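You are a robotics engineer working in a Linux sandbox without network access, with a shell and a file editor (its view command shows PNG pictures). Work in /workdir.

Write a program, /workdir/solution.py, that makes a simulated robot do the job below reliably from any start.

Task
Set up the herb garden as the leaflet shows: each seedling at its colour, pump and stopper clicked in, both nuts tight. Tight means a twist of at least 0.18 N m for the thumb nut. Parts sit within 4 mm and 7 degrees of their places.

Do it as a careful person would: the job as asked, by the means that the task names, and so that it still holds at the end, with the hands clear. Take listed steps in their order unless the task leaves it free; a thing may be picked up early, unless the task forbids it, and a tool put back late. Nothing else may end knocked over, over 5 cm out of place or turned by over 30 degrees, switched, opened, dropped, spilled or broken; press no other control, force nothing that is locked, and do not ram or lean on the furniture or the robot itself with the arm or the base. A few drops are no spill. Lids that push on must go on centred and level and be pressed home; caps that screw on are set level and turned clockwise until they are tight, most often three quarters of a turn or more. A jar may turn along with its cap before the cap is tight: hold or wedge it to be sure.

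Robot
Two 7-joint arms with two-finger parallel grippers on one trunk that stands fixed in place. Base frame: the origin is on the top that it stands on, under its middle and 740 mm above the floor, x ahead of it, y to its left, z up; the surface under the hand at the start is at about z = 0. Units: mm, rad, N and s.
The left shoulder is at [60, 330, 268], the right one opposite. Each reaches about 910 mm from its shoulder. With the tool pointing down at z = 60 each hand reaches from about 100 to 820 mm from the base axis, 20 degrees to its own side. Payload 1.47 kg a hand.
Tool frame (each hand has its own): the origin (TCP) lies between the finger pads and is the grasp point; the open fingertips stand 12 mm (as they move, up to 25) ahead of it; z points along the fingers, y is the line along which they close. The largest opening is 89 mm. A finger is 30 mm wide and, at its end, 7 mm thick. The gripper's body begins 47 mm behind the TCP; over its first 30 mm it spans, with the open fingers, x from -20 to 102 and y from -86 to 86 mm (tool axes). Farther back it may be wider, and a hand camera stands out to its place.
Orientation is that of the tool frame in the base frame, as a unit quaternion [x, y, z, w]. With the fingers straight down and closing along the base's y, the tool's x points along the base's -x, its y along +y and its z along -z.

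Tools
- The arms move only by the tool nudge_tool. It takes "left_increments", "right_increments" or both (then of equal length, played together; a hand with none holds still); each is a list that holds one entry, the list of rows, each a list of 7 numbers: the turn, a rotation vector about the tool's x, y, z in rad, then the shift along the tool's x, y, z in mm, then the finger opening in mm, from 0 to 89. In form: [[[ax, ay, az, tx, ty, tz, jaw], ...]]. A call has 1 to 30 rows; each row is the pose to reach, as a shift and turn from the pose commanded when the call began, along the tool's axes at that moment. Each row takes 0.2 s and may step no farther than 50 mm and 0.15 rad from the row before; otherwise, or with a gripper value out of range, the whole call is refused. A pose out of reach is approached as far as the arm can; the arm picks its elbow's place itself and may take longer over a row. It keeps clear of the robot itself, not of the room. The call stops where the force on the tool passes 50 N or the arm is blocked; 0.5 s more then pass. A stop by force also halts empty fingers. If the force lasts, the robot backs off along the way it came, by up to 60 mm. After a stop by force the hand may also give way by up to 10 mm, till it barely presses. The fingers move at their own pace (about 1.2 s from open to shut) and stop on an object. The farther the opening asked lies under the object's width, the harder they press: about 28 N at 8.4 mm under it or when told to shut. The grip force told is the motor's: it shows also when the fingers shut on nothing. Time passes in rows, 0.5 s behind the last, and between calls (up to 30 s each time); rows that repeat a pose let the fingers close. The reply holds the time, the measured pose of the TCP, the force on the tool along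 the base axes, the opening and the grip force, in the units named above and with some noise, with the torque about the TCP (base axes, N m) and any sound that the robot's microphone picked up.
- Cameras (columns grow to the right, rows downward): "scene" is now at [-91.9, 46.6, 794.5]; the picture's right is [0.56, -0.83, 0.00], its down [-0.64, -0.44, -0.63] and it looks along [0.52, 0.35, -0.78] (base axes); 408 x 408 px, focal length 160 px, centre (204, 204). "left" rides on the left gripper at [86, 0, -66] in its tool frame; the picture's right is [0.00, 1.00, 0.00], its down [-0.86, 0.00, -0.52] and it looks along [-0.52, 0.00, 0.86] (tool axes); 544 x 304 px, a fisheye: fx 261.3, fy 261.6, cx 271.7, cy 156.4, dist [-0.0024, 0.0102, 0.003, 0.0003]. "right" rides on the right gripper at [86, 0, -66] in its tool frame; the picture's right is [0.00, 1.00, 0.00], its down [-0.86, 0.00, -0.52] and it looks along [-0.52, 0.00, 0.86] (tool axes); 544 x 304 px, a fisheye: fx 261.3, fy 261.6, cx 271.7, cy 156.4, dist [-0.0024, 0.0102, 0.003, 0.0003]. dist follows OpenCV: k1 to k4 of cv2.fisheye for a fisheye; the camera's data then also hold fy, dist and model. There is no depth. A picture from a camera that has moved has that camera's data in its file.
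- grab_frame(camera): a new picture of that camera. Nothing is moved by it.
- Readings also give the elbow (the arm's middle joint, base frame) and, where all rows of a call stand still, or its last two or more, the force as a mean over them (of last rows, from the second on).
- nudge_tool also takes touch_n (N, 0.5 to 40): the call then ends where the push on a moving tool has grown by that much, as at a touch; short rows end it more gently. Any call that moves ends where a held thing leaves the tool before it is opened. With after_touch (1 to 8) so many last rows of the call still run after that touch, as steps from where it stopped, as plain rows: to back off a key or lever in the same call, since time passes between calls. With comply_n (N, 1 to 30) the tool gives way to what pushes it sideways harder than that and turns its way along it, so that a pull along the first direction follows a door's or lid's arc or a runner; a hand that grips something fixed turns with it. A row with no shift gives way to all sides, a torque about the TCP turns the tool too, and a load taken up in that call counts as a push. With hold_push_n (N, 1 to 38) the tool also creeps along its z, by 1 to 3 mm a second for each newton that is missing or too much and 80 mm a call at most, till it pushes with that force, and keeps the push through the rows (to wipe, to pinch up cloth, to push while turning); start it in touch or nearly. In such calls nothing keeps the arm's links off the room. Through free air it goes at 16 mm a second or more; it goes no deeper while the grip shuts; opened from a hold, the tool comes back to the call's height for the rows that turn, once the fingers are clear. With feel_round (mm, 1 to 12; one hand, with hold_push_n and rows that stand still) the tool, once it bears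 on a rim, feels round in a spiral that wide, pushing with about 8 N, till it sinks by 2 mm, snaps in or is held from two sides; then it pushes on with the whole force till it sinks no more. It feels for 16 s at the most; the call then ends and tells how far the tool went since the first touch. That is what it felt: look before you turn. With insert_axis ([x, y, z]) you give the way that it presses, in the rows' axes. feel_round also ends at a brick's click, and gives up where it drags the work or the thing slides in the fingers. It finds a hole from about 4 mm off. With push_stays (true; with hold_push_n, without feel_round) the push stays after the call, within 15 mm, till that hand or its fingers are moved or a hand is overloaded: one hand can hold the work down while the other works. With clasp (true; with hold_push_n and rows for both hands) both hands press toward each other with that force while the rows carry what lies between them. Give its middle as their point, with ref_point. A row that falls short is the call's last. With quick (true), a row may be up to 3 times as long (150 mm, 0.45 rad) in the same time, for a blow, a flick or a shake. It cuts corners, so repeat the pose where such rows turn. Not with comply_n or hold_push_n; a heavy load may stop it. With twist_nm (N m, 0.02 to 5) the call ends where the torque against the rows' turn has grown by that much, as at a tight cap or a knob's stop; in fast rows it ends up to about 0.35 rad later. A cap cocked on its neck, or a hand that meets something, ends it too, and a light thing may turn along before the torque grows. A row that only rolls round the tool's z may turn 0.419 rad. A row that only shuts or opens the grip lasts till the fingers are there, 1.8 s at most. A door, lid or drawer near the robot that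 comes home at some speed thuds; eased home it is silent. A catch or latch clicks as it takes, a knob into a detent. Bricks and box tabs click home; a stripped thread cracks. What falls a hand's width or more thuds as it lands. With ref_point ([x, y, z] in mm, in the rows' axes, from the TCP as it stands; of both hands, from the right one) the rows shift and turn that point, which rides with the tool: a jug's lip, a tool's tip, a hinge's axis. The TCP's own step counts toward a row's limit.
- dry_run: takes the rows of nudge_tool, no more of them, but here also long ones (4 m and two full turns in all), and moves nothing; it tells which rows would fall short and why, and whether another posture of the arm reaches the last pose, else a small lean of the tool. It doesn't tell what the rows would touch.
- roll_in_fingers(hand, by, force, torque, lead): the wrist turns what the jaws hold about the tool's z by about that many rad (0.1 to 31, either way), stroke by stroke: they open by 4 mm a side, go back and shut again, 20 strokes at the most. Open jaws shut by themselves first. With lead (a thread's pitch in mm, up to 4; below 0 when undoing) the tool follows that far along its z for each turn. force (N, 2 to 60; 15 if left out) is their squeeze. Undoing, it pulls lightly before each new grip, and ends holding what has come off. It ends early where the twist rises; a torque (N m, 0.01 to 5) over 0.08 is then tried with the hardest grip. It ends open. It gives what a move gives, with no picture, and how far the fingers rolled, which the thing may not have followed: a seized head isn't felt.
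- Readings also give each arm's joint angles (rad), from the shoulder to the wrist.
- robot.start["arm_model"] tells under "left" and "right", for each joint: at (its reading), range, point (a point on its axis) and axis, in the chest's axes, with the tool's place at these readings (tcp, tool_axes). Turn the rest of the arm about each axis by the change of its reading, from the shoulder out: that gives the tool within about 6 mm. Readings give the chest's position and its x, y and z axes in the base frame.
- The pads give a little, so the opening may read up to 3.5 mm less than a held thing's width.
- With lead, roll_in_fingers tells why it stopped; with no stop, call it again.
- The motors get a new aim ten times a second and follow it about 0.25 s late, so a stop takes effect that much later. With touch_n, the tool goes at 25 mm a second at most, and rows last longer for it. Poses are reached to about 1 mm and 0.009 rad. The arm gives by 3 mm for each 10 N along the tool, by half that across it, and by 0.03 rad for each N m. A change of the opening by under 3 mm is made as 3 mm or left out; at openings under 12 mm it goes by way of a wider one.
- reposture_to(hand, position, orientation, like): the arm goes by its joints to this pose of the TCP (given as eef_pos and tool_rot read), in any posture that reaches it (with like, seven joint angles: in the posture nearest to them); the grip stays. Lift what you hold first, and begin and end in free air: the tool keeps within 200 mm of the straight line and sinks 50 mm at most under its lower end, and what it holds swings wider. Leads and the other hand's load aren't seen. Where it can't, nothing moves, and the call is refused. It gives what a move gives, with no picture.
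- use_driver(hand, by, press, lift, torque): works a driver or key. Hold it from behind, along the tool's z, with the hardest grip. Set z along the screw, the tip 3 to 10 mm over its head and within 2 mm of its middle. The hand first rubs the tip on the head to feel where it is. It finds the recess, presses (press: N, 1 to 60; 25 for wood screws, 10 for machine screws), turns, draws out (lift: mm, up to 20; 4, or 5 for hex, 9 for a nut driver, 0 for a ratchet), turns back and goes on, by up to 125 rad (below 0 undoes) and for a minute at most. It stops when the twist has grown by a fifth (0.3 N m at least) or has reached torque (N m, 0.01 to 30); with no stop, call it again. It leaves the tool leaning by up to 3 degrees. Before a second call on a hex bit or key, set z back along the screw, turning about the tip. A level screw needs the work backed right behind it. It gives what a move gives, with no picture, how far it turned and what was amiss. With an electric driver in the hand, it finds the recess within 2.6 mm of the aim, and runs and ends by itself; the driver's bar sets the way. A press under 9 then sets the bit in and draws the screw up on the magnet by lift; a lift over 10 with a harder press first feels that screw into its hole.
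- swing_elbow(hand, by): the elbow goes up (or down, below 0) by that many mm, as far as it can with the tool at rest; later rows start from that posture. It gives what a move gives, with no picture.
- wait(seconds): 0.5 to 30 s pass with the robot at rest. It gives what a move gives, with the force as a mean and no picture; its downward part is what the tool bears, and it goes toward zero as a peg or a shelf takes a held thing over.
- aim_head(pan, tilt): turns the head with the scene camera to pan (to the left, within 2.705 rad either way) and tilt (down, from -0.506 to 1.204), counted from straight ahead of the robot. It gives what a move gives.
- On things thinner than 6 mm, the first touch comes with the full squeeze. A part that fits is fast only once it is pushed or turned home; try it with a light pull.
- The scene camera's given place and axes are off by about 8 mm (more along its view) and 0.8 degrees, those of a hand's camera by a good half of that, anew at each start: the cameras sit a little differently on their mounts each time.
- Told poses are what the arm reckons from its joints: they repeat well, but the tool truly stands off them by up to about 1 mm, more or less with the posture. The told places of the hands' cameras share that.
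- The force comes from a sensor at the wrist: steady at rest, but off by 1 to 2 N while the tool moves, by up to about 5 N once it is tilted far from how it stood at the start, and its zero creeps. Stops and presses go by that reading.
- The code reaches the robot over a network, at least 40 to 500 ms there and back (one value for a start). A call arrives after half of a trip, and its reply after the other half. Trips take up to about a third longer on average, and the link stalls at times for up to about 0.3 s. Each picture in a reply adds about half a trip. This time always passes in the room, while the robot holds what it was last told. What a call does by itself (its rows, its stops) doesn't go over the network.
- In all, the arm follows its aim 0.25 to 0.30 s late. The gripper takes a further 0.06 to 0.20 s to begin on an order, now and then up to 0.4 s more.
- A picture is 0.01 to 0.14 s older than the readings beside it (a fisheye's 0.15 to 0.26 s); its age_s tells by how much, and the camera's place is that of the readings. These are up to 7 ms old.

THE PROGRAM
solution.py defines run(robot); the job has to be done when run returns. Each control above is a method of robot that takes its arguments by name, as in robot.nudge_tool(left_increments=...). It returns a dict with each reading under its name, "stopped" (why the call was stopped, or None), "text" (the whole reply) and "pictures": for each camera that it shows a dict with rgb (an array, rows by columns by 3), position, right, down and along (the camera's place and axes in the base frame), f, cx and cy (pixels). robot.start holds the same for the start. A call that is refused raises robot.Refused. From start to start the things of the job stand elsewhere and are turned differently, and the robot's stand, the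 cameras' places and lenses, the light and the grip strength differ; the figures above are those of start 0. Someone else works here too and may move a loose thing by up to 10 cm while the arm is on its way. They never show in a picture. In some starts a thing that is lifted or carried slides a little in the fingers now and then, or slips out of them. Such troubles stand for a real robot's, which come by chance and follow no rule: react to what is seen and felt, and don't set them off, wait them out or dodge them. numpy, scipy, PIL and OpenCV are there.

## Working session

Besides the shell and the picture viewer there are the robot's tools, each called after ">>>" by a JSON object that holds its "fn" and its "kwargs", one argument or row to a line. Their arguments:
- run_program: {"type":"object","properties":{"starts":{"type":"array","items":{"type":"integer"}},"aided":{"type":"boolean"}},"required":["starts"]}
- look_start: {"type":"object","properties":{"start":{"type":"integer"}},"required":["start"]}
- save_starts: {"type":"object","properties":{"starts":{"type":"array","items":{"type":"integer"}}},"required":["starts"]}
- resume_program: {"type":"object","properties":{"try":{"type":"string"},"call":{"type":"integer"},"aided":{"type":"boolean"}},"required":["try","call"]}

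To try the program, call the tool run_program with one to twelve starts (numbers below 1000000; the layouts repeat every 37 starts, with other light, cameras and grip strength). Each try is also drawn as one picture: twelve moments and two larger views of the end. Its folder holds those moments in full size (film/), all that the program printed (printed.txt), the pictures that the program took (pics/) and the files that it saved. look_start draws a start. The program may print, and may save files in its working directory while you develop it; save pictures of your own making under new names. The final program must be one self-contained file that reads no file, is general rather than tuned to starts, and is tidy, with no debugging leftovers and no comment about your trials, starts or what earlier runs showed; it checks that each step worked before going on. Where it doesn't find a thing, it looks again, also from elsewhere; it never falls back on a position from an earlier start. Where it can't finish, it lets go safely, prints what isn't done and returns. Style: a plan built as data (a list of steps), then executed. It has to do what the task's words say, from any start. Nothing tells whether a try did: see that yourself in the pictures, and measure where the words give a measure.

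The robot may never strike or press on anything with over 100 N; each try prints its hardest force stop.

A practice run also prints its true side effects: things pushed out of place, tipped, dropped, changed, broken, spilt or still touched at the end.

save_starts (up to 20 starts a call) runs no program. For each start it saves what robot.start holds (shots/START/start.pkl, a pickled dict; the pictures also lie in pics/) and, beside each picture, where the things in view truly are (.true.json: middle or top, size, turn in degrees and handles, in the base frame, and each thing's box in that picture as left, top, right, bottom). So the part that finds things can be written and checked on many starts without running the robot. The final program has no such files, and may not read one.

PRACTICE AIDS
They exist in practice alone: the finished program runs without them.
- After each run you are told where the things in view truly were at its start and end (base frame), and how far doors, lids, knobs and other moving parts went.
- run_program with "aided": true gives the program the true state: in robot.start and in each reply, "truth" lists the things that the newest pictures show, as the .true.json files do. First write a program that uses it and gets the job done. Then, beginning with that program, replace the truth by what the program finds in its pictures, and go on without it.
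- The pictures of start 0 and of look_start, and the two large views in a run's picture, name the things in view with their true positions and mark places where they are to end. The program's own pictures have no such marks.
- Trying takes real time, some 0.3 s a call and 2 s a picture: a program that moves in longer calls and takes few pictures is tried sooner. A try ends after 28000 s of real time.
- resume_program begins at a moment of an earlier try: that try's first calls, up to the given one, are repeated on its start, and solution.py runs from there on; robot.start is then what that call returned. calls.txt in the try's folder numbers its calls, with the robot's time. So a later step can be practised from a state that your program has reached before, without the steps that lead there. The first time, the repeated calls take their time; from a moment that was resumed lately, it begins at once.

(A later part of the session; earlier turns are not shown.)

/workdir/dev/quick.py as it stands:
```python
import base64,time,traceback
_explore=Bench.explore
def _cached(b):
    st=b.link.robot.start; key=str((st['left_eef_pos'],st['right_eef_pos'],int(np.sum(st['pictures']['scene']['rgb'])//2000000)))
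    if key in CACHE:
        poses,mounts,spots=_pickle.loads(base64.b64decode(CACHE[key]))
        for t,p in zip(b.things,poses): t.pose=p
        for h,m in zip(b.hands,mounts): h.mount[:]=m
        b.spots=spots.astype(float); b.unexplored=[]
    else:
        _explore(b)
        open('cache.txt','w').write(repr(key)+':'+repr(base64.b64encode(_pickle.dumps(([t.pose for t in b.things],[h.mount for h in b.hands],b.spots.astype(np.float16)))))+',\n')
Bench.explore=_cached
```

>>> {"fn": "run_program", "kwargs": {
  "starts": [7,15,18,4],
  "aided": true
}}

```text
start 7: the program ran to its end; ended at 498 s after 292 calls; force stops 0; side effects: none; picture: runs/023_start7/film.png
truly, at the start (base frame, mm): herb garden tank middle [291.0, 267.0, 35.0], turned -91.0 degrees; planting deck middle [148.0, 541.0, 23.0], turned -173.0 degrees; net basket middle [79.0, 136.0, 26.0], turned -58.0 degrees; basil seedling middle [380.0, -263.0, 43.0], turned -55.0 degrees; net basket middle [596.0, -100.0, 26.0], turned -156.0 degrees; thyme seedling middle [113.0, -68.0, 43.0], turned 150.0 degrees; net basket middle [312.0, -78.0, 26.0], turned -162.0 degrees; mint seedling middle [406.0, -155.0, 47.0], turned -90.0 degrees; net basket middle [518.0, -15.0, 26.0], turned 76.0 degrees; sage seedling middle [298.0, -155.0, 47.0], turned -90.0 degrees; lamp post middle [290.0, 673.0, 115.0], turned -78.0 degrees; lamp post middle [352.0, 687.0, 115.0], turned -78.0 degrees; grow lamp middle [440.0, 267.0, 22.0], turned -97.0 degrees; water pump middle [223.0, 10.0, 17.0], turned 140.0 degrees; thumb nut middle [375.0, -19.0, 10.0], turned -87.0 degrees; thumb nut middle [426.0, -29.0, 10.0], turned 9.0 degrees
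truly, at the end (base frame, mm): herb garden tank middle [291.0, 267.0, 35.0], turned -91.0 degrees; planting deck middle [148.0, 541.0, 23.0], turned -173.0 degrees; net basket middle [79.0, 136.0, 26.0], turned -58.0 degrees; basil seedling middle [380.0, -263.0, 43.0], turned -56.0 degrees; net basket middle [555.0, -23.0, 20.0], turned -118.0 degrees; thyme seedling middle [130.0, 242.0, 17.0], turned 114.0 degrees; net basket middle [48.0, -196.0, 20.0], turned 38.0 degrees; mint seedling middle [257.0, -262.0, 17.0], turned -49.0 degrees; net basket middle [494.0, -223.0, 20.0], turned -150.0 degrees; sage seedling middle [188.0, -234.0, 17.0], turned -80.0 degrees; lamp post middle [5.0, 627.0, 8.0], turned 23.0 degrees; lamp post middle [352.0, 687.0, 115.0], turned -78.0 degrees; grow lamp middle [440.0, 267.0, 22.0], turned -97.0 degrees; water pump middle [223.0, 10.0, 17.0], turned 140.0 degrees; thumb nut middle [226.0, -202.0, 13.0], turned 35.0 degrees; thumb nut middle [493.0, -168.0, 10.0], turned -176.0 degrees
nut 50 13 10.0 180
nut 90 11 13.0 88
stopper Trouble('no hand can take the part to its place')
basket 90 40 20.0 77
basket 50 47 20.0 77
mint 90 65 17.0 83
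thyme 90 11 17.0 83
basket 50 42 20.0 77
sage 50 95 17.0 83
post 140 158 8.0 90

start 15: the program ran to its end; ended at 495 s after 288 calls; force stops 0; side effects: none; picture: runs/023_start15/film.png
truly, at the start (base frame, mm): herb garden tank middle [304.0, 185.0, 35.0], turned -89.0 degrees; planting deck middle [313.0, 447.0, 26.0], turned -1.0 degrees; net basket middle [350.0, -161.0, 26.0], turned -130.0 degrees; basil seedling middle [352.0, -255.0, 47.0], turned -90.0 degrees; net basket middle [492.0, -312.0, 26.0], turned 67.0 degrees; thyme seedling middle [244.0, -255.0, 47.0], turned -90.0 degrees; net basket middle [440.0, -153.0, 26.0], turned -59.0 degrees; mint seedling middle [353.0, -340.0, 43.0], turned 48.0 degrees; net basket middle [523.0, -179.0, 26.0], turned 153.0 degrees; sage seedling middle [184.0, -294.0, 43.0], turned -92.0 degrees; lamp post middle [329.0, 585.0, 115.0], turned -115.0 degrees; lamp post middle [387.0, 558.0, 115.0], turned -115.0 degrees; grow lamp middle [413.0, 170.0, 22.0], turned -91.0 degrees; water pump middle [189.0, -118.0, 17.0], turned 165.0 degrees; thumb nut middle [486.0, -76.0, 10.0], turned -45.0 degrees; thumb nut middle [593.0, -111.0, 10.0], turned 67.0 degrees
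truly, at the end (base frame, mm): herb garden tank middle [304.0, 185.0, 35.0], turned -89.0 degrees; planting deck middle [313.0, 447.0, 26.0], turned -1.0 degrees; net basket middle [63.0, -111.0, 20.0], turned -79.0 degrees; basil seedling middle [352.0, -255.0, 47.0], turned -90.0 degrees; net basket middle [492.0, -312.0, 26.0], turned 67.0 degrees; thyme seedling middle [4.0, -182.0, 17.0], turned -90.0 degrees; net basket middle [278.0, -406.0, 20.0], turned -145.0 degrees; mint seedling middle [419.0, -425.0, 17.0], turned -14.0 degrees; net basket middle [619.0, -201.0, 20.0], turned -97.0 degrees; sage seedling middle [190.0, -368.0, 17.0], turned 157.0 degrees; lamp post middle [15.0, 445.0, 109.0], turned -78.0 degrees; lamp post middle [387.0, 558.0, 115.0], turned -115.0 degrees; grow lamp middle [413.0, 170.0, 22.0], turned -91.0 degrees; water pump middle [189.0, -118.0, 17.0], turned 165.0 degrees; thumb nut middle [3.0, 174.0, 14.0], turned -24.0 degrees; thumb nut middle [665.0, -79.0, 10.0], turned 120.0 degrees
nut 90 58 10.0 0
nut 50 165 14.0 86
stopper ValueError('min() iterable argument is empty')
basket 90 15 20.0 77
basket 90 5 20.0 77
mint 140 35 17.0 83
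thyme 50 78 17.0 83
basket 50 18 20.0 77
sage 140 72 17.0 83
post 140 5 109.0 0

start 18: the program ran to its end; ended at 496 s after 276 calls; force stops 0; side effects: herb post0 on the floor; picture: runs/023_start18/film.png
truly, at the start (base frame, mm): herb garden tank middle [261.0, 274.0, 35.0], turned 100.0 degrees; planting deck middle [362.0, 560.0, 26.0], turned -5.0 degrees; net basket middle [204.0, -230.0, 26.0], turned -118.0 degrees; basil seedling middle [357.0, -214.0, 43.0], turned -82.0 degrees; net basket middle [354.0, -15.0, 26.0], turned -132.0 degrees; thyme seedling middle [246.0, -137.0, 47.0], turned -92.0 degrees; net basket middle [513.0, -43.0, 26.0], turned -85.0 degrees; mint seedling middle [419.0, -231.0, 43.0], turned -133.0 degrees; net basket middle [615.0, -107.0, 26.0], turned -72.0 degrees; sage seedling middle [300.0, -139.0, 47.0], turned -92.0 degrees; lamp post middle [356.0, 680.0, 115.0], turned -98.0 degrees; lamp post middle [419.0, 671.0, 115.0], turned -98.0 degrees; grow lamp middle [430.0, 179.0, 22.0], turned -90.0 degrees; water pump middle [95.0, 60.0, 17.0], turned 145.0 degrees; thumb nut middle [330.0, 52.0, 10.0], turned -112.0 degrees; thumb nut middle [424.0, -46.0, 10.0], turned -31.0 degrees
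truly, at the end (base frame, mm): 
nut 90 51 29.0 133
nut 90 39 13.0 88
stopper ValueError('min() iterable argument is empty')
basket 90 40 20.0 77
basket 90 38 26.0 0
mint 140 65 17.0 83
thyme 50 64 17.0 83
basket ValueError('min() iterable argument is empty')
sage ValueError('min() iterable argument is empty')
post ValueError('min() iterable argument is empty')

start 4: the program ran to its end; ended at 462 s after 266 calls; force stops 0; side effects: none; picture: runs/023_start4/film.png
truly, at the start (base frame, mm): herb garden tank middle [202.0, 543.0, 35.0], turned 13.0 degrees; planting deck middle [463.0, 775.0, 26.0], turned 0.0 degrees; net basket middle [612.0, 151.0, 26.0], turned 2.0 degrees; basil seedling middle [524.0, 101.0, 43.0], turned -52.0 degrees; net basket middle [330.0, 174.0, 26.0], turned 142.0 degrees; thyme seedling middle [142.0, 82.0, 43.0], turned -152.0 degrees; net basket middle [356.0, 319.0, 26.0], turned 135.0 degrees; mint seedling middle [412.0, 45.0, 47.0], turned -90.0 degrees; net basket middle [536.0, 173.0, 26.0], turned 47.0 degrees; sage seedling middle [304.0, 46.0, 47.0], turned -90.0 degrees; lamp post middle [265.0, 892.0, 115.0], turned -95.0 degrees; lamp post middle [328.0, 886.0, 115.0], turned -95.0 degrees; grow lamp middle [444.0, 444.0, 22.0], turned -96.0 degrees; water pump middle [243.0, 137.0, 17.0], turned -4.0 degrees; thumb nut middle [396.0, 194.0, 10.0], turned -9.0 degrees; thumb nut middle [461.0, 169.0, 10.0], turned 173.0 degrees
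truly, at the end (base frame, mm): herb garden tank middle [202.0, 543.0, 35.0], turned 13.0 degrees; planting deck middle [463.0, 775.0, 26.0], turned 0.0 degrees; net basket middle [427.0, -160.0, 20.0], turned -23.0 degrees; basil seedling middle [524.0, 101.0, 43.0], turned -52.0 degrees; net basket middle [330.0, 174.0, 26.0], turned 142.0 degrees; thyme seedling middle [132.0, -21.0, 17.0], turned -83.0 degrees; net basket middle [306.0, 387.0, 20.0], turned 132.0 degrees; mint seedling middle [302.0, -85.0, 17.0], turned 142.0 degrees; net basket middle [471.0, 125.0, 26.0], turned 47.0 degrees; sage seedling middle [311.0, -207.0, 17.0], turned 55.0 degrees; lamp post middle [143.0, 130.0, 8.0], turned 19.0 degrees; grow lamp middle [444.0, 444.0, 22.0], turned -96.0 degrees; water pump middle [243.0, 137.0, 17.0], turned -4.0 degrees; thumb nut middle [448.0, -27.0, 10.0], turned -133.0 degrees; thumb nut middle [461.0, 169.0, 10.0], turned 173.0 degrees; filler stopper middle [223.0, 263.0, 13.0], turned 3.0 degrees
nut Trouble('the right hand met something at [461. 170.  74.]')
nut 50 25 10.0 0
stopper 140 8 13.0 0
basket 50 42 20.0 77
basket 90 5 20.0 77
mint 140 29 17.0 83
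thyme 90 59 17.0 83
basket Missing('the basket is not where it was')
sage 140 106 17.0 83
post 90 136 8.0 90
```

```bash
cd /workdir; ls; wc -l src/*.py dev/*.py tools/*; cat tools/build.py
```

```text
dev
old_caches
pics
runs
shots
solution.py
src
start0
surveys
tools
   187 src/a_geometry.py
   236 src/b_models.py
   280 src/c_vision.py
   202 src/d_finding.py
   113 src/e_arms.py
   277 src/f_rig.py
   225 src/g_bench.py
   130 src/h_grasps.py
   159 src/i_job.py
   248 src/j_steps.py
     1 dev/arm3.py
    40 dev/base0.py
    25 dev/drops.py
    52 dev/exp1.py
    31 dev/exp2.py
    15 dev/exp3.py
     8 dev/exp4.py
    11 dev/exp5.py
    33 dev/exp6.py
     8 dev/exp7.py
    17 dev/exp8.py
    83 dev/kin0.py
    24 dev/notes.py
    13 dev/quick.py
    26 dev/record.py
    43 tools/ba.py
     6 tools/build.py
    95 tools/dev.py
    16 tools/ev.py
    34 tools/ev2.py
     9 tools/ev2.sh
    21 tools/fake.py
    47 tools/geo.py
    10 tools/lay.py
    14 tools/mont.py
     4 tools/n.sh
    10 tools/slips.py
     2 tools/sub.py
    14 tools/t.py
  2769 total
import glob,sys
src='\n\n'.join(open(f).read().rstrip('\n')+'\n' for f in sorted(glob.glob('/workdir/src/*.py')))
for extra in [a for a in sys.argv[1:] if a!='fresh']:
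    if extra.endswith('quick.py'): src+='\n\nCACHE={\n'+''.join(open(f).read() for f in sorted(glob.glob('/workdir/runs/*/cache.txt')) if f.split('/')[-2]>'018' and 'fresh' not in sys.argv)+'}\n'
    src+='\n\n'+open(extra).read()
open('/workdir/solution.py','w').write(src)
```

```bash
cd /workdir; cat src/a_geometry.py src/b_models.py
```

```text
"""Assembles the indoor herb garden in the order of its leaflet.

The hand cameras find every part by matching a model of it to their pictures.
Each part is picked up, checked in the fingers, set in its place and checked again.
Lengths are in mm, angles in rad and forces in N; a pose is a 4 x 4 matrix.
"""
import contextlib
import copy
import functools
import itertools
from dataclasses import dataclass
from typing import Callable

import cv2
import numpy as np
from scipy import ndimage
from scipy.spatial.transform import Rotation

DEG = np.pi / 180
UP = np.array([0.0, 0.0, 1.0])


# ---------------------------------------------------------------- geometry

def pose_of(point=(0, 0, 0), rotation=None):
    pose = np.eye(4)
    pose[:3, 3] = point
    if rotation is not None:
        pose[:3, :3] = rotation
    return pose


def shift(x=0.0, y=0.0, z=0.0):
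    return pose_of((x, y, z))


def spin(x=0.0, y=0.0, z=0.0):
    return pose_of(rotation=Rotation.from_rotvec([x, y, z]).as_matrix())


def standing(point, yaw=0.0):
    return pose_of(point) @ spin(z=yaw)


def inverse(pose):
    return pose_of(-pose[:3, :3].T @ pose[:3, 3], pose[:3, :3].T)


def carry(pose, points):
    return np.asarray(points, float) @ pose[:3, :3].T + pose[:3, 3]


def raised(pose, height):
    return shift(z=height) @ pose


def origin(pose):
    return pose[:3, 3].copy()


def heading(pose):
    return np.arctan2(pose[1, 0], pose[0, 0])


def lean(pose):
    return np.arccos(np.clip(pose[2, 2], -1, 1))


def turn_between(a, b):
    """The rotation vector from pose a to pose b, in a's axes."""
    return Rotation.from_matrix(a[:3, :3].T @ b[:3, :3]).as_rotvec()


def displaced(pose, step):
    """The pose after a shift step[:3] and a turn step[3:] in its own axes."""
    return pose @ pose_of(step[:3], Rotation.from_rotvec(step[3:6]).as_matrix())


def norm(vectors):
    return np.linalg.norm(vectors, axis=-1)


def unit(vectors):
    return vectors / np.maximum(norm(vectors), 1e-9)[..., None]


def wrap(angle):
    return (angle + np.pi) % (2 * np.pi) - np.pi


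def tool_down(point, yaw, pitch=0.0):
    """A tool pose whose camera faces along yaw; pitch swings the fingers the same way."""
    return standing(point, yaw) @ spin(y=np.pi - pitch)


class Piece:
    """A convex prism or cone: the unit from which models, obstacles and the gripper are made.

    tone names its colour; a hollow piece is an opening in the solid piece listed before it.
    A crisp piece's outline shows even against its own tone, and a band has its tone only on its sides.
    """

    def __init__(self, outline, low, high, tone=None, taper=1.0, hollow=False, drawn=True, crisp=False, band=False, pose=None):
        outline = np.asarray(outline, float)
        middle, count = outline.mean(0), len(outline)
        bottom = np.c_[middle + (outline - middle) * taper, np.full(count, low)]
        top = np.c_[outline, np.full(count, high)]
        if pose is not None:
            bottom, top = carry(pose, bottom), carry(pose, top)
        after = np.roll(np.arange(count), -1)
        axis = UP if pose is None else pose[:3, 2]
        self.normals = np.vstack([unit(np.cross(top[after] - top, top - bottom)), -axis, axis])
        self.offsets = np.sum(self.normals * np.vstack([top, bottom[0], top[0]]), 1)
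        sides = np.arange(count)
        self.starts = np.vstack([top, bottom[after], bottom[after]])
        self.ends = np.vstack([top[after], bottom, top[after]])
        self.faces = np.vstack([np.c_[np.full(count, count + 1), sides],
                                np.c_[np.full(count, count), sides], np.c_[sides, after]])
        self.corners = np.vstack([bottom, top])
        self.tone, self.count = tone, count
        self.hollow, self.drawn, self.crisp, self.band = hollow, drawn and tone is not None, crisp, band

    def placed(self, pose):
        moved = copy.copy(self)
        moved.normals = self.normals @ pose[:3, :3].T
        moved.offsets = self.offsets + moved.normals @ pose[:3, 3]
        moved.starts, moved.ends, moved.corners = (carry(pose, p) for p in (self.starts, self.ends, self.corners))
        return moved

    def distance(self, points):
        """A lower bound on the distance of points from the piece, negative inside."""
        return (points @ self.normals.T - self.offsets).max(-1)

    def crossing(self, eye, rays):
        """Where the lines eye + t * ray enter and leave the piece."""
        room = self.offsets - self.normals @ eye
        speed = rays @ self.normals.T
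        time = room / np.where(np.abs(speed) < 1e-9, 1e-9, speed)
        return np.where(speed < -1e-9, time, -np.inf).max(-1), np.where(speed >= -1e-9, time, np.inf).min(-1)

    def outline(self, eye, spacing):
        """Points on the silhouette seen from eye, and the silhouette's direction at each."""
        facing = self.normals @ eye > self.offsets
        if self.hollow:
            facing[:self.count] = ~facing[:self.count]
        first, second = facing[self.faces[:, 0]], facing[self.faces[:, 1]]
        chosen = first != second
        if self.hollow:
            chosen[2 * self.count:] = False
        starts, runs = self.starts[chosen], (self.ends - self.starts)[chosen]
        sense = np.where(first[chosen] != self.hollow, 1.0, -1.0)
        lengths = norm(runs)
        reach = np.cumsum(lengths)
        if not len(reach):
            return np.zeros((0, 3)), np.zeros((0, 3))
        along = np.arange(spacing / 2, reach[-1], spacing)
        index = np.searchsorted(reach, along)
        share = 1 - (reach[index] - along) / lengths[index]
        return starts[index] + runs[index] * share[:, None], unit(runs[index]) * sense[index, None]


def block(xs, ys, zs, tone=None, corner=0.0, **options):
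    (x0, x1), (y0, y1) = sorted(xs), sorted(ys)
    outline = []
    for k, (x, y) in enumerate([(x1 - corner, y1 - corner), (x0 + corner, y1 - corner),
                                (x0 + corner, y0 + corner), (x1 - corner, y0 + corner)]):
        for angle in (k + np.linspace(0, 1, 4 if corner else 1)) * np.pi / 2:
            outline.append((x + corner * np.cos(angle), y + corner * np.sin(angle)))
    return Piece(outline, *sorted(zs), tone, **options)


def cone(radius, zs, tone=None, foot=None, at=(0, 0), **options):
    count = 32 if radius > 8 and tone else 16
    angles = np.arange(count) * 2 * np.pi / count
    outline = np.c_[np.cos(angles), np.sin(angles)] * radius * (1 + 3 / count ** 2) + at
    return Piece(outline, *zs, tone, taper=(foot or radius) / radius, **options)


def around(size):
    return -size / 2, size / 2


def line_of(start, end, step, turn_step):
    """Evenly spaced poses on the straight way from start to end, without start."""
    run, turn = origin(end) - origin(start), turn_between(start, end)
    count = int(max(1, np.ceil(norm(run) / step), np.ceil(norm(turn) / turn_step)))
    return [shift(*run * k / count) @ start @ spin(*turn * k / count) for k in range(1, count + 1)]
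# ---------------------------------------------------------------- the kit

SHADES = {
    "wood": [(124, 98, 73), (80, 62, 45), (165, 135, 105)],
    "white": [(195, 196, 192), (140, 140, 138)],
    "grey": [(72, 75, 79), (100, 101, 105)],
    "black": [(32, 30, 28), (16, 15, 14)],
    "green": [(63, 115, 68), (46, 62, 32), (75, 98, 56), (117, 149, 121)],
    "yellow": [(160, 134, 45), (104, 80, 24), (105, 80, 42)],
    "blue": [(47, 53, 75), (62, 66, 83), (125, 140, 187)],
    "purple": [(62, 40, 60), (153, 128, 185)],
    "red": [(145, 52, 43), (85, 35, 28)],
    "soil": [(34, 23, 14)],
}
TONES = {"shade": (120, 114, 107), "steel": (120, 120, 124), "mirror": (90, 76, 60),
         **{tone: shades[0] for tone, shades in SHADES.items()}}
LOOKS = {"white": ("white", "grey"), "shade": ("white", "grey"), "steel": ("white", "grey", "blue"),
         "mirror": ("grey",), "grey": ("grey", "black", "blue"), "black": ("black", "grey"), "soil": ("soil", "black", "grey")}
WOOD = np.array(TONES["wood"], float)

HERBS = {"basil": "green", "thyme": "yellow", "mint": "blue", "sage": "purple"}
HOLES = {"basil": (-98.0, 2.0), "thyme": (-40.0, 2.0), "mint": (18.0, 2.0), "sage": (76.0, 2.0)}
RING_X, TANK_FLOOR, LEDGE, TANK_RIM = 120.0, 4.0, 60.0, 70.0
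SOCKET_X, SOCKET_FLOOR, SOCKET_TOP = 164.0, 6.0, 60.0
DECK_LONG, DECK_WIDE = 290.0, 106.0
DECK_THICK, FIN_Y, FIN_THICK, FIN_TOP, STOPPER_X = 6.0, 41.6, 11.8, 24.0, 122.0
FLANGE, BASKET_RIM, BASKET_TOP, BASKET_FLOOR = 9.0, 40.0, 51.0, 3.0
POST_WIDE, POST_SHOULDER, POST_TOP = 16.0, 190.0, 218.0
LAMP_THICK, STUD_TOP, NUT_TOP, NUT_SEAT = 16.0, 12.0, 19.0, 14.0
ENDS = (-1, 1)


def white_block(xs, ys, height, corner=0.0):
    """A white block of which only the top's outline is reliable, as its sides lie in shade."""
    return [block(xs, ys, (height - 0.5, height), "white", corner),
            block(xs, ys, (0, height - 0.5), "shade", corner, drawn=False)]


def tank_model():
    inside = around(294), around(108.4)
    pieces = []
    for piece in white_block(around(299.5), around(114.7), TANK_RIM, 7.5):
        pieces += [piece, block(*inside, (TANK_FLOOR, TANK_RIM), corner=5, hollow=True)]
    pieces += [block(*inside, (0, TANK_FLOOR + 0.1), "white", drawn=False),
               cone(21, (TANK_FLOOR, 12.2), "green", at=(RING_X, 0)),
               cone(17.85, (TANK_FLOOR, 12.2), "green", at=(RING_X, 0), hollow=True)]
    for end in ENDS:
        pieces += white_block((end * 150, end * 178), around(28), SOCKET_TOP)
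    return pieces


def deck_model():
    plate = (0, DECK_THICK)
    pieces = [block(around(DECK_LONG), around(DECK_WIDE), plate, "grey"), cone(9.5, plate, "grey", at=(STOPPER_X, 0), hollow=True)]
    pieces += [cone(20, plate, "grey", at=hole, hollow=True) for hole in HOLES.values()]
    pieces += [block(around(139), np.add(FIN_Y, around(FIN_THICK)), (DECK_THICK, FIN_TOP), "grey")]
    return pieces + [block(np.add(HOLES[herb][0], around(46.3)), (-47.25, -29), (DECK_THICK, DECK_THICK + 0.2), tone)
                     for herb, tone in HERBS.items()]


def lamp_model():
    top = (LAMP_THICK, LAMP_THICK + 0.1)
    return [*white_block(around(360), around(46), LAMP_THICK), block(around(259), around(22.75), top, "green"),
            *(cone(4, top, "black", at=(end * SOCKET_X, 0)) for end in ENDS)]


def seedling_model(tone):
    return [cone(16.9, (39.5, 64), tone, foot=15.8, band=True), cone(15.5, (0, 39.5), "soil", foot=11),
            cone(5, (68, 80), "green", drawn=False)]


def post_model():
    """Its sides mirror the table, so only its ends are gone by."""
    square, rim = (around(POST_WIDE), around(POST_WIDE)), POST_SHOULDER - 0.5
    return [block(*square, (rim, POST_SHOULDER), "steel"), cone(3, (POST_SHOULDER, POST_TOP), "steel"),
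            block(*square, (172, rim), "mirror"), block(*square, (8, 172), "mirror", drawn=False), block(*square, (0, 8), "mirror")]


def leaflet_model():
    slope = spin(y=-np.pi / 3)
    return [block((0, 297), around(420), (-1, 0), "white", pose=slope),
            *(block((x, x + 30), around(420), (-2, -1), "white", pose=slope, drawn=False) for x in (0, 130, 267))]


def tank_hull():
    walls = [block(around(300), (end * 54.2, end * 57.5), (0, TANK_RIM)) for end in ENDS]
    walls += [block((end * 147, end * 150), around(115), (0, TANK_RIM)) for end in ENDS]
    return walls + [block((end * 150, end * 178), around(28), (0, SOCKET_TOP)) for end in ENDS]


@dataclass(eq=False)
class Kind:
    """What a sort of part looks like, the room that it takes and how it is held.

    sides counts the turns about z that look alike; 0 stands for round. It is looked for upright on a
    support, with some play in height and lean, or fallen over by one of the tilts. The fingers close along
    its y on a width about y = across, with their tips at one of the heights holds and slides along x.
    To keep clear of a neighbour they may lean sideways by one of the rolls.
    """
    model: list
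    hull: list
    count: int = 1
    sides: int = 0
    support: float = 0.0
    play: tuple = (0.0, 0.0)
    tilts: tuple = ()
    width: float = 0.0
    across: float = 0.0
    holds: tuple = ()
    slides: tuple = (0,)
    rolls: tuple = (0,)
    squeeze: float = 10.0

    def __post_init__(self):
        self.corners = np.vstack([piece.corners for piece in self.hull])
        self.height = self.corners[:, 2].max()
        self.reach = norm(self.corners[:, :2]).max()
        self.turns = np.array([spin(z=2 * np.pi * k / (self.sides or 24)) for k in range(self.sides or 24)])

    def fallen(self, tilt):
        """Its pose when it has tipped over and lies on the table at the origin."""
        pose = spin(y=-tilt * DEG) @ shift(z=-self.height / 2)
        return raised(pose, -carry(pose, self.corners)[:, 2].min())


KINDS = {
    "lamp": Kind(lamp_model(), [block(around(360), around(46), (0, LAMP_THICK))],
                 sides=2, support=12, play=(10, 0.15), width=46, holds=(2.5, 6, 9), slides=(0, -25, 25), rolls=(0, -0.12, 0.12)),
    "deck": Kind(deck_model(), [block(around(DECK_LONG), around(DECK_WIDE), (0, DECK_THICK)),
                                block(around(140), np.add(FIN_Y, around(FIN_THICK)), (0, FIN_TOP))],
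                 sides=1, support=12, play=(10, 0.1), width=FIN_THICK, across=FIN_Y, holds=(14,),
                 slides=(0, -15, 15, -30, 30, -42, 42, -54, 54)),
    "tank": Kind(tank_model(), tank_hull(), sides=1),
    "carton": Kind([*(block(around(126), around(388), (z, z + 1), tone, drawn=False) for z, tone in ((0, "white"), (152, "green"))),
                    block(around(126), around(388), (0, 153), "green")], [block(around(140), around(410), (0, 160))], sides=2),
    "leaflet": Kind(leaflet_model(), [Piece([(-5, 0), (200, 0), (157, 266), (145, 266)], *around(434), pose=spin(x=np.pi / 2))],
                    sides=1),
    "stopper": Kind([cone(13, (FLANGE, 12), "red"), block(around(20), around(7.75), (12, 25.5), "red"),
                     cone(8, (0, FLANGE), "red", foot=6)], [cone(13, (0, 12)), block(around(21), around(8), (12, 26))],
                    sides=2, width=8, holds=(13.5,)),
    **{herb: Kind(seedling_model(tone), [cone(17, (0, 64.5), foot=13), cone(15, (64.5, 86))],
                  support=2, play=(1, 0), width=32.5, holds=(51.5,), squeeze=3) for herb, tone in reversed(HERBS.items())},
    "basket": Kind([cone(23.6, (BASKET_RIM, BASKET_TOP), "black"), cone(19.5, (0, BASKET_RIM), "black", foot=14)],
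                   [cone(23.6, (BASKET_RIM, BASKET_TOP)), cone(20, (0, BASKET_RIM), foot=14)],
                   count=4, width=47.2, holds=(41.5,), squeeze=4),
    "pump": Kind([cone(16.4, (0, 34.5), "black"), cone(4.75, (34.5, 45.3), "green")], [cone(16.6, (0, 35)), cone(5, (35, 46))],
                 tilts=(90,), width=33.6, holds=(18, 6), slides=(0, -5, 5)),
    "nut": Kind([cone(12.2, (NUT_TOP - 0.1, NUT_TOP), "green", crisp=True), cone(12.1, (1.5, NUT_TOP - 0.1), "green", foot=12.6)],
                [cone(14, (0, NUT_TOP))], count=2, width=27.5, holds=(4,)),
    "post": Kind(post_model(),
                 [block(around(POST_WIDE), around(POST_WIDE), (0, POST_SHOULDER)), cone(3, (POST_SHOULDER, POST_TOP))],
                 count=2, sides=4, support=6, width=POST_WIDE, holds=(158, 168)),
}


STUD = [block((-16, 16), around(46), (-1, 0), "white", drawn=False), cone(4, (0, 0.1), "black"), cone(2.8, (0, STUD_TOP), "grey")]


@dataclass(eq=False)
class Thing:
    """One part or fixture, and the base to which it has been fitted. One that is askew may lie at any height and lean."""
    name: str
    pose: np.ndarray = None
    base: "Thing" = None
    askew: bool = False

    @property
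    def root(self):
        return self.base.root if self.base else self

    @property
    def kind(self):
        return KINDS[self.name]

    @property
    def middle(self):
        return carry(self.pose, (0, 0, self.kind.height / 2))


# ---------------------------------------------------------------- the gripper

CAMERA = pose_of((86, 0, -66)) @ spin(y=-0.5435) @ spin(z=np.pi / 2)


def finger_tips(opening):
    """How far the fingertips stand ahead of the TCP."""
    return 12 + 13 * np.sqrt(max(0.0, 1 - (opening / 89) ** 2))


def finger_pieces(opening):
    """The fingers as they hide things from the hand's own camera."""
    tip, inner = finger_tips(opening), opening / 2
    pieces = []
    for side in ENDS:
        pieces += [block((-16.5, 16.5), (side * (inner - 0.5), side * (inner + 8.5)), (tip - 22, tip + 1)),
                   block((-17, 17), (side * (inner - 0.5), side * (inner + 14)), (tip - 64, tip - 18)),
                   block((-17, 17), (side * (inner - 2), side * (inner + 24)), (tip - 70, tip - 34))]
    return pieces


OPEN_FINGERS = [block(around(28.5), (side * 44.5, side * 51.3), zs, tone) for side in ENDS
                for zs, tone in (((-7, 11.3), "black"), ((-40, -7), None))]


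def shell(xs, ys, zs, spacing):
    """Points on the surface of a box, as balls of no radius."""
    axes = [np.linspace(low, high, int(np.ceil(abs(high - low) / spacing)) + 1) for low, high in (xs, ys, zs)]
    grid = np.stack(np.meshgrid(*axes, [0.0], indexing="ij"), -1)[..., 0, :]
    outer = np.ones(grid.shape[:3], bool)
    outer[1:-1, 1:-1, 1:-1] = False
    return grid[outer]


def rod(start, end, radius, count):
    return np.c_[np.linspace(start, end, count), np.full(count, radius)]


@functools.cache
def gripper_balls(opening):
    """The gripper's shape as rows of x, y, z and radius in the tool frame."""
    tip, inner = finger_tips(opening), opening / 2
    knuckle = (0, 44 + 0.385 * opening, tip - 67 - 0.145 * opening)
    half = np.vstack([shell(around(30), (inner, inner + 7.3), (tip - 20, tip), 8),
                      shell(around(30), (inner + 4, inner + 13), (tip - 46, tip - 28), 15),
                      rod((0, inner + 11, tip - 47), knuckle, 9, 5), rod(knuckle, (0, 45, -82), 9, 3)])
    return np.vstack([half, half * (1, -1, 1, 1),
                      shell((-23, 31), around(104), (-75, -47), 15), shell((-34, 36), around(100), (-150, -92), 20),
                      shell((-58, -33), around(32), (-119, -82), 16), shell((80, 111), around(28), (-96, -65), 15),
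                      rod((38, 0, -120), (85, 0, -88), 9, 4), rod((0, 0, -170), (0, 0, -250), 46, 3)])


def part_balls(kind):
    """Points on the edges of a part's hull, for checking its way while it is carried."""
    points = [np.linspace(a, b, int(norm(b - a) / 25) + 2) for piece in kind.hull
              for a, b in zip(piece.starts, piece.ends) if piece.count == 4 or norm(b - a) > 9]
    return np.pad(np.vstack(points), ((0, 0), (0, 1)))
```

```bash
cd /workdir; cat src/c_vision.py
```

```text
# ---------------------------------------------------------------- pictures

def hues(colours):
    """Two coordinates of colour that do not change with brightness."""
    logs = np.log(np.asarray(colours, np.float32) + 4)
    return np.stack([logs[..., 0] - logs[..., 1], logs[..., 2] - logs[..., 1]], -1)


def features(colours):
    colours = np.asarray(colours, np.float32)
    return np.concatenate([hues(colours), 0.25 * np.log(colours[..., 1:2] + 4)], -1)


class View:
    """A picture with its camera's pose. Colours are scaled so that the table has its nominal tone."""

    def __init__(self, picture, tool=None, opening=None, mount=None, gains=1.0):
        axes = np.array([picture["right"], picture["down"], picture["along"]]).T
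        self.told = pose_of(picture["position"], Rotation.from_matrix(axes).as_matrix())
        self.mount = np.zeros(6) if mount is None else mount
        self.focal = np.array([picture["f"], picture.get("fy", picture["f"])])
        self.centre = np.array([picture["cx"], picture["cy"]])
        self.dist = np.array(picture["dist"]) if picture.get("model") == "fisheye" else None
        self.rgb = picture["rgb"].astype(np.float32) * np.float32(gains)
        self.size = np.array(self.rgb.shape[1::-1])
        self.tool = tool
        self.screens = [] if tool is None else [(finger_pieces(opening), tool)]

    @property
    def pose(self):
        return displaced(self.told, self.mount)

    def project(self, points, pose=None):
        local = carry(inverse(self.pose if pose is None else pose), points)
        if self.dist is None:
            scale = 1 / np.maximum(local[..., 2], 1e-3)
        else:
            radius = np.maximum(np.hypot(local[..., 0], local[..., 1]), 1e-9)
            angle = np.arctan2(radius, local[..., 2])
            scale = angle * np.polyval([*self.dist[::-1], 1], angle * angle) / radius
        return self.centre + self.focal * local[..., :2] * scale[..., None]

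    def rays(self, pixels):
        flat = (np.asarray(pixels, float) - self.centre) / self.focal
        radius = np.maximum(norm(flat), 1e-9)
        angle = np.arctan(radius) if self.dist is None else radius
        for _ in range(0 if self.dist is None else 5):
            angle = radius / np.polyval([*self.dist[::-1], 1], angle * angle)
        local = np.concatenate([flat * (np.sin(angle) / radius)[..., None], np.cos(angle)[..., None]], -1)
        return local @ self.pose[:3, :3].T

    def onto(self, pixels, height):
        """Where the rays through pixels meet a level plane."""
        rays, eye = self.rays(pixels), origin(self.pose)
        return eye + rays * ((height - eye[2]) / np.minimum(rays[..., 2], -1e-3))[..., None]

    def holds(self, pixels, border=3):
        inside = np.all((pixels > border) & (pixels < self.size - 1 - border), -1)
        return inside if self.dist is None else inside & (norm(pixels - self.centre) < 272 - border)

    def indices(self, pixels):
        """The rows and columns nearest to pixels."""
        return tuple(np.moveaxis(np.clip(pixels + 0.5, 0, self.size - 1).astype(int), -1, 0)[::-1])

    def sample(self, pixels, image=None):
        image = self.rgb if image is None else image
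        flat = np.float32(pixels).reshape(-1, 2)
        padded = np.zeros((-(-len(flat) // 1024) * 1024 or 1024, 2), np.float32)
        padded[:len(flat)] = flat
        values = cv2.remap(image, padded.reshape(-1, 1024, 2), None, cv2.INTER_LINEAR)
        return values.reshape(len(padded), -1)[:len(flat)].reshape(np.shape(pixels)[:-1] + image.shape[2:])

    def blurred(self):
        return cv2.GaussianBlur(self.rgb, (0, 0), 1.0)

    def tones(self):
        """For each pixel the index of its tone in SHADES, or -1 where it shows nothing of the room."""
        samples = features([shade for shades in SHADES.values() for shade in shades])
        owners = np.repeat(np.arange(len(SHADES)), [len(shades) for shades in SHADES.values()])
        likeness = features(cv2.GaussianBlur(self.rgb, (0, 0), 0.7)) @ samples.T - 0.5 * np.sum(samples ** 2, 1)
        tones = owners[likeness.argmax(-1)].astype(np.int16)
        tones[~self.holds(np.indices(self.size).T, 0)] = -1
        for pieces, place in self.screens:
            tones[self.silhouette(pieces, place)] = -1
        return tones

    def showing(self, tone):
        return np.isin(self.tones, [list(SHADES).index(look) for look in LOOKS.get(tone, [tone])])

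    def silhouette(self, pieces, pose):
        mask = np.zeros(self.rgb.shape[:2], np.uint8)
        for piece in pieces:
            points = carry(pose, np.linspace(piece.starts, piece.ends, 5).reshape(-1, 3))
            points = points[carry(inverse(self.pose), points)[:, 2] > 10]
            if len(points):
                cv2.fillConvexPoly(mask, cv2.convexHull(np.int32(self.project(points) + 0.5)), 1)
        return mask > 0

    def bareness(self, pieces, pose):
        """For each pixel that a model would fill: whether it shows the bare table instead."""
        filled = self.silhouette([piece for piece in pieces if piece.drawn and piece.tone != "mirror"], pose)
        return self.showing("wood")[filled & (self.tones >= 0)]


def first_hits(pieces, eye, rays):
    """For each line eye + t * ray: the least t at which it meets the model, and the piece met."""
    nearest, which = np.full(len(rays), np.inf), np.full(len(rays), -1)
    holes = []
    for index, piece in reversed(list(enumerate(pieces))):
        enter, leave = piece.crossing(eye, rays)
        if piece.hollow:
            holes.append((enter, leave))
            continue
        for hole_enter, hole_leave in holes:
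            enter = np.where((hole_enter <= enter + 1e-6) & (enter < hole_leave), hole_leave, enter)
        met = (enter < leave - 1e-6) & (leave > 0) & (enter < nearest)
        nearest[met], which[met], holes = enter[met], index, []
    return nearest, which


@functools.cache
def contrast(inside, outside):
    """How an edge between two tones shows: colour weights, then a mark for each tone that can only be its inside.

    The weights answer to the inside tone but hardly to shadows on the outside one. A mirror or a crease has none.
    """
    if "mirror" in (inside, outside) or inside == outside:
        return np.zeros(len(SHADES) + 4)
    own = [tone in LOOKS.get(inside, [inside]) and tone not in LOOKS.get(outside, [outside]) for tone in SHADES]
    inside, outside = np.array(TONES[inside], float), np.array(TONES[outside], float)
    hue = inside - unit(outside) * (inside @ unit(outside))
    return np.r_[unit(hue if norm(hue) > 20 else hue + 0.15 * (inside - outside)), own, 0]


@dataclass
class Edges:
    """Points on a model's visible outlines (model frame), their directions and contrasts."""
    points: np.ndarray
    runs: np.ndarray
    contrasts: np.ndarray

    def seen(self, view, poses):
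        """The points' pixels and the outlines' outward normals in the picture, for one pose or a list of them."""
        turns, shifts = np.swapaxes(poses[..., :3, :3], -1, -2), poses[..., None, :3, 3]
        pixels = view.project(self.points @ turns + shifts)
        run = unit(view.project((self.points + self.runs * 0.5) @ turns + shifts) - pixels)
        return pixels, np.stack([-run[..., 1], run[..., 0]], -1)

    def steps(self, view, pixels, normals, inside, outside):
        """The steps in colour across pixels (rows of one for each point) and how strongly they speak for the edges."""
        step, weights = inside - outside, self.contrasts[:, :3]
        drop = np.where(weights.any(1), np.sum(step * weights, -1), 0.6 * norm(step) - 3)
        beyond = view.tones[view.indices(pixels + 2.5 * normals)]
        within = self.contrasts[:, 3:][np.arange(len(weights)), beyond]
        return drop, drop * (1 - 0.9 * within) / (0.6 * np.sqrt((inside + outside).mean(-1) / 2 + 20))


def visible_edges(pieces, pose, view, others=(), spacing=2.5):
    """The outlines of a model that a view shows against another tone. others holds (pieces, pose) of things around."""
    eye = carry(inverse(pose), origin(view.pose))
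    found = []
    for index, piece in enumerate(pieces):
        if piece.drawn:
            step = max(norm(piece.corners.mean(0) - eye) / view.focal[0] * spacing, np.ptp(piece.corners, axis=0).max() / 70)
            points, runs = piece.outline(eye, step)
            found.append((points, runs, np.full(len(points), index)))
    points, runs, owner = (np.concatenate(column) for column in zip(*found))
    keep = view.holds(view.project(carry(pose, points)), 5)
    points, runs, owner = points[keep], runs[keep], owner[keep]
    rays = points - eye
    outward = unit(np.cross(rays, runs)) * norm(rays)[:, None] / view.focal[0]
    names = np.array([piece.tone for piece in pieces] + ["wood"], object)
    depth, outside = first_hits(pieces, eye, rays + outward * 1.2)
    inside = first_hits(pieces, eye, rays - outward * 0.5)[1]
    keep, behind = (depth > 0.97) & (inside >= 0) & (names[inside] == names[owner]), names[outside]
    for other, place in [*view.screens, *others]:
        if other is not pieces:
            local = inverse(place) @ pose
            for side in (-2, 2):
                reach, met = first_hits(other, carry(local, eye), (rays + outward * side) @ local[:3, :3].T)
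                keep &= reach > 0.985
            nearer = reach < depth
            depth[nearer], behind[nearer] = reach[nearer], [other[index].tone for index in met[nearer]]
    keep &= np.array([tone is not None and (tone != names[k] or pieces[k].crisp) for tone, k in zip(behind, owner)], bool)
    contrasts = [contrast(own, tone) for own, tone in zip(names[owner[keep]], behind[keep])]
    return Edges(points[keep], runs[keep], np.reshape(contrasts, (-1, len(SHADES) + 4)))


def trust_in(strength):
    return 1 - 1 / (1 + np.maximum(strength, 0) ** 2)


def find_edges(view, edges, pose, span):
    """Searches across each predicted edge: the pixel found, its normal and how much to trust it."""
    pixels, normals = edges.seen(view, pose)
    steps = np.arange(-span - 1.5, span + 1.6, 0.5)
    sideways = np.stack([normals[:, 1], -normals[:, 0]], -1)
    line = pixels + steps[:, None, None] * normals
    colours = sum(view.sample(line + sideways * k) for k in (-1, 0, 1)) / 3
    colours = ndimage.gaussian_filter1d(colours, 1.0, axis=0, mode="nearest")
    drop, strength = edges.steps(view, line[2:-2], normals, colours[:-4], colours[4:])
    before, middle, after, steps = drop[:-2], drop[1:-1], drop[2:], steps[3:-3]
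    peaks = np.where((middle >= before) & (middle > after), strength[1:-1], 0)
    best = np.argmax(peaks * np.exp(-0.5 * (steps[:, None] / span) ** 2), 0), np.arange(len(pixels))
    a, b, c = before[best], middle[best], after[best]
    offset = steps[best[0]] + np.clip(0.25 * (a - c) / np.minimum(a - 2 * b + c, -1e-6), -0.25, 0.25)
    return pixels + offset[:, None] * normals, normals, trust_in(peaks[best])


def sweep(pieces, pose, views, reach, others=(), about=None):
    """The pose with the strongest edges among many that lie within reach along and about the axes of about."""
    about = pose if about is None else about
    steps = (2 * (np.arange(1500)[:, None] * np.sqrt([2, 3, 5, 7, 11, 13]) + 0.5) % 2 - 1) * reach
    outlines = [(view, visible_edges(pieces, pose, view, others, 5.0)) for view in views]
    for _ in range(2):
        moves = np.tile(np.eye(4), (len(steps), 1, 1))
        moves[:, :3, 3], moves[:, :3, :3] = steps[:, :3], Rotation.from_rotvec(steps[:, 3:]).as_matrix()
        poses, scores = about @ moves @ inverse(about) @ pose, np.zeros(len(steps))
        for view, edges in outlines:
            if len(edges.points):
                pixels, normals = edges.seen(view, poses)
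                sides = (view.sample(pixels + normals * k, view.blurred) for k in (-1.5, 1.5))
                scores += trust_in(0.6 * edges.steps(view, pixels, normals, *sides)[1]).sum(1)
        order = np.argsort(-scores)
        steps = (steps[order[:6], None] + 0.15 * steps[:100]).reshape(-1, 6)
    return poses[order[0]]


@dataclass
class Fit:
    pose: np.ndarray
    quality: float
    count: int
    spread: np.ndarray


def fit_model(pieces, pose, views, freedom, spans=(6, 4, 2.5, 2), others=(), about=None, calibrate=None):
    """Moves a model till its outlines lie on the pictures' edges, searching the spans in pixels in turn.

    freedom is how far it may be off along and about the axes of the frame about (0: not at all).
    With calibrate, likewise for the camera, the views' common mount is corrected too.
    """
    prior = np.concatenate([freedom, np.zeros(6) if calibrate is None else calibrate])
    free = np.flatnonzero(prior)
    state = np.concatenate([np.zeros(6), views[0].mount])
    about = pose if about is None else about
    offset = inverse(about) @ pose
    for span in spans:
        pose = displaced(about, state) @ offset
        matches = []
        for view in views:
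            edges = visible_edges(pieces, pose, view, others)
            if len(edges.points):
                matches.append((view, edges.points, *find_edges(view, edges, pose, span)))
        if sum(len(match[1]) for match in matches) < 8:
            return Fit(pose, 0.0, 0, np.array(freedom, float))
        trust = np.concatenate([match[4] for match in matches])

        def misses(values):
            moved = displaced(about, values) @ offset
            return np.concatenate([
                np.sum((view.project(carry(moved, points), None if calibrate is None else displaced(view.told, values[6:]))
                        - found) * normals, 1) for view, points, found, normals, _ in matches])

        miss = misses(state)
        slopes = np.stack([(misses(state + np.eye(12)[k] * prior[k] * 0.01) - miss) * 100 for k in free], 1)
        step = np.zeros(len(free))
        for width in np.geomspace(span, max(span / 4, 0.6), 6):
            weight = trust / (1 + ((miss + slopes @ step) / width) ** 2) ** 2
            information = slopes.T @ (slopes * weight[:, None]) + np.eye(len(free))
            step = -np.linalg.solve(information, slopes.T @ (weight * miss) + state[free] / prior[free])
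        state[free] += step * prior[free]
        miss = miss + slopes @ step
        if calibrate is not None:
            views[0].mount[:] = state[6:]
    spread = np.zeros(12)
    spread[free] = np.sqrt(np.diag(np.linalg.inv(information))) * prior[free]
    return Fit(displaced(about, state) @ offset, float(np.mean(trust * np.exp(-0.5 * miss ** 2))), len(miss), spread[:6])
```

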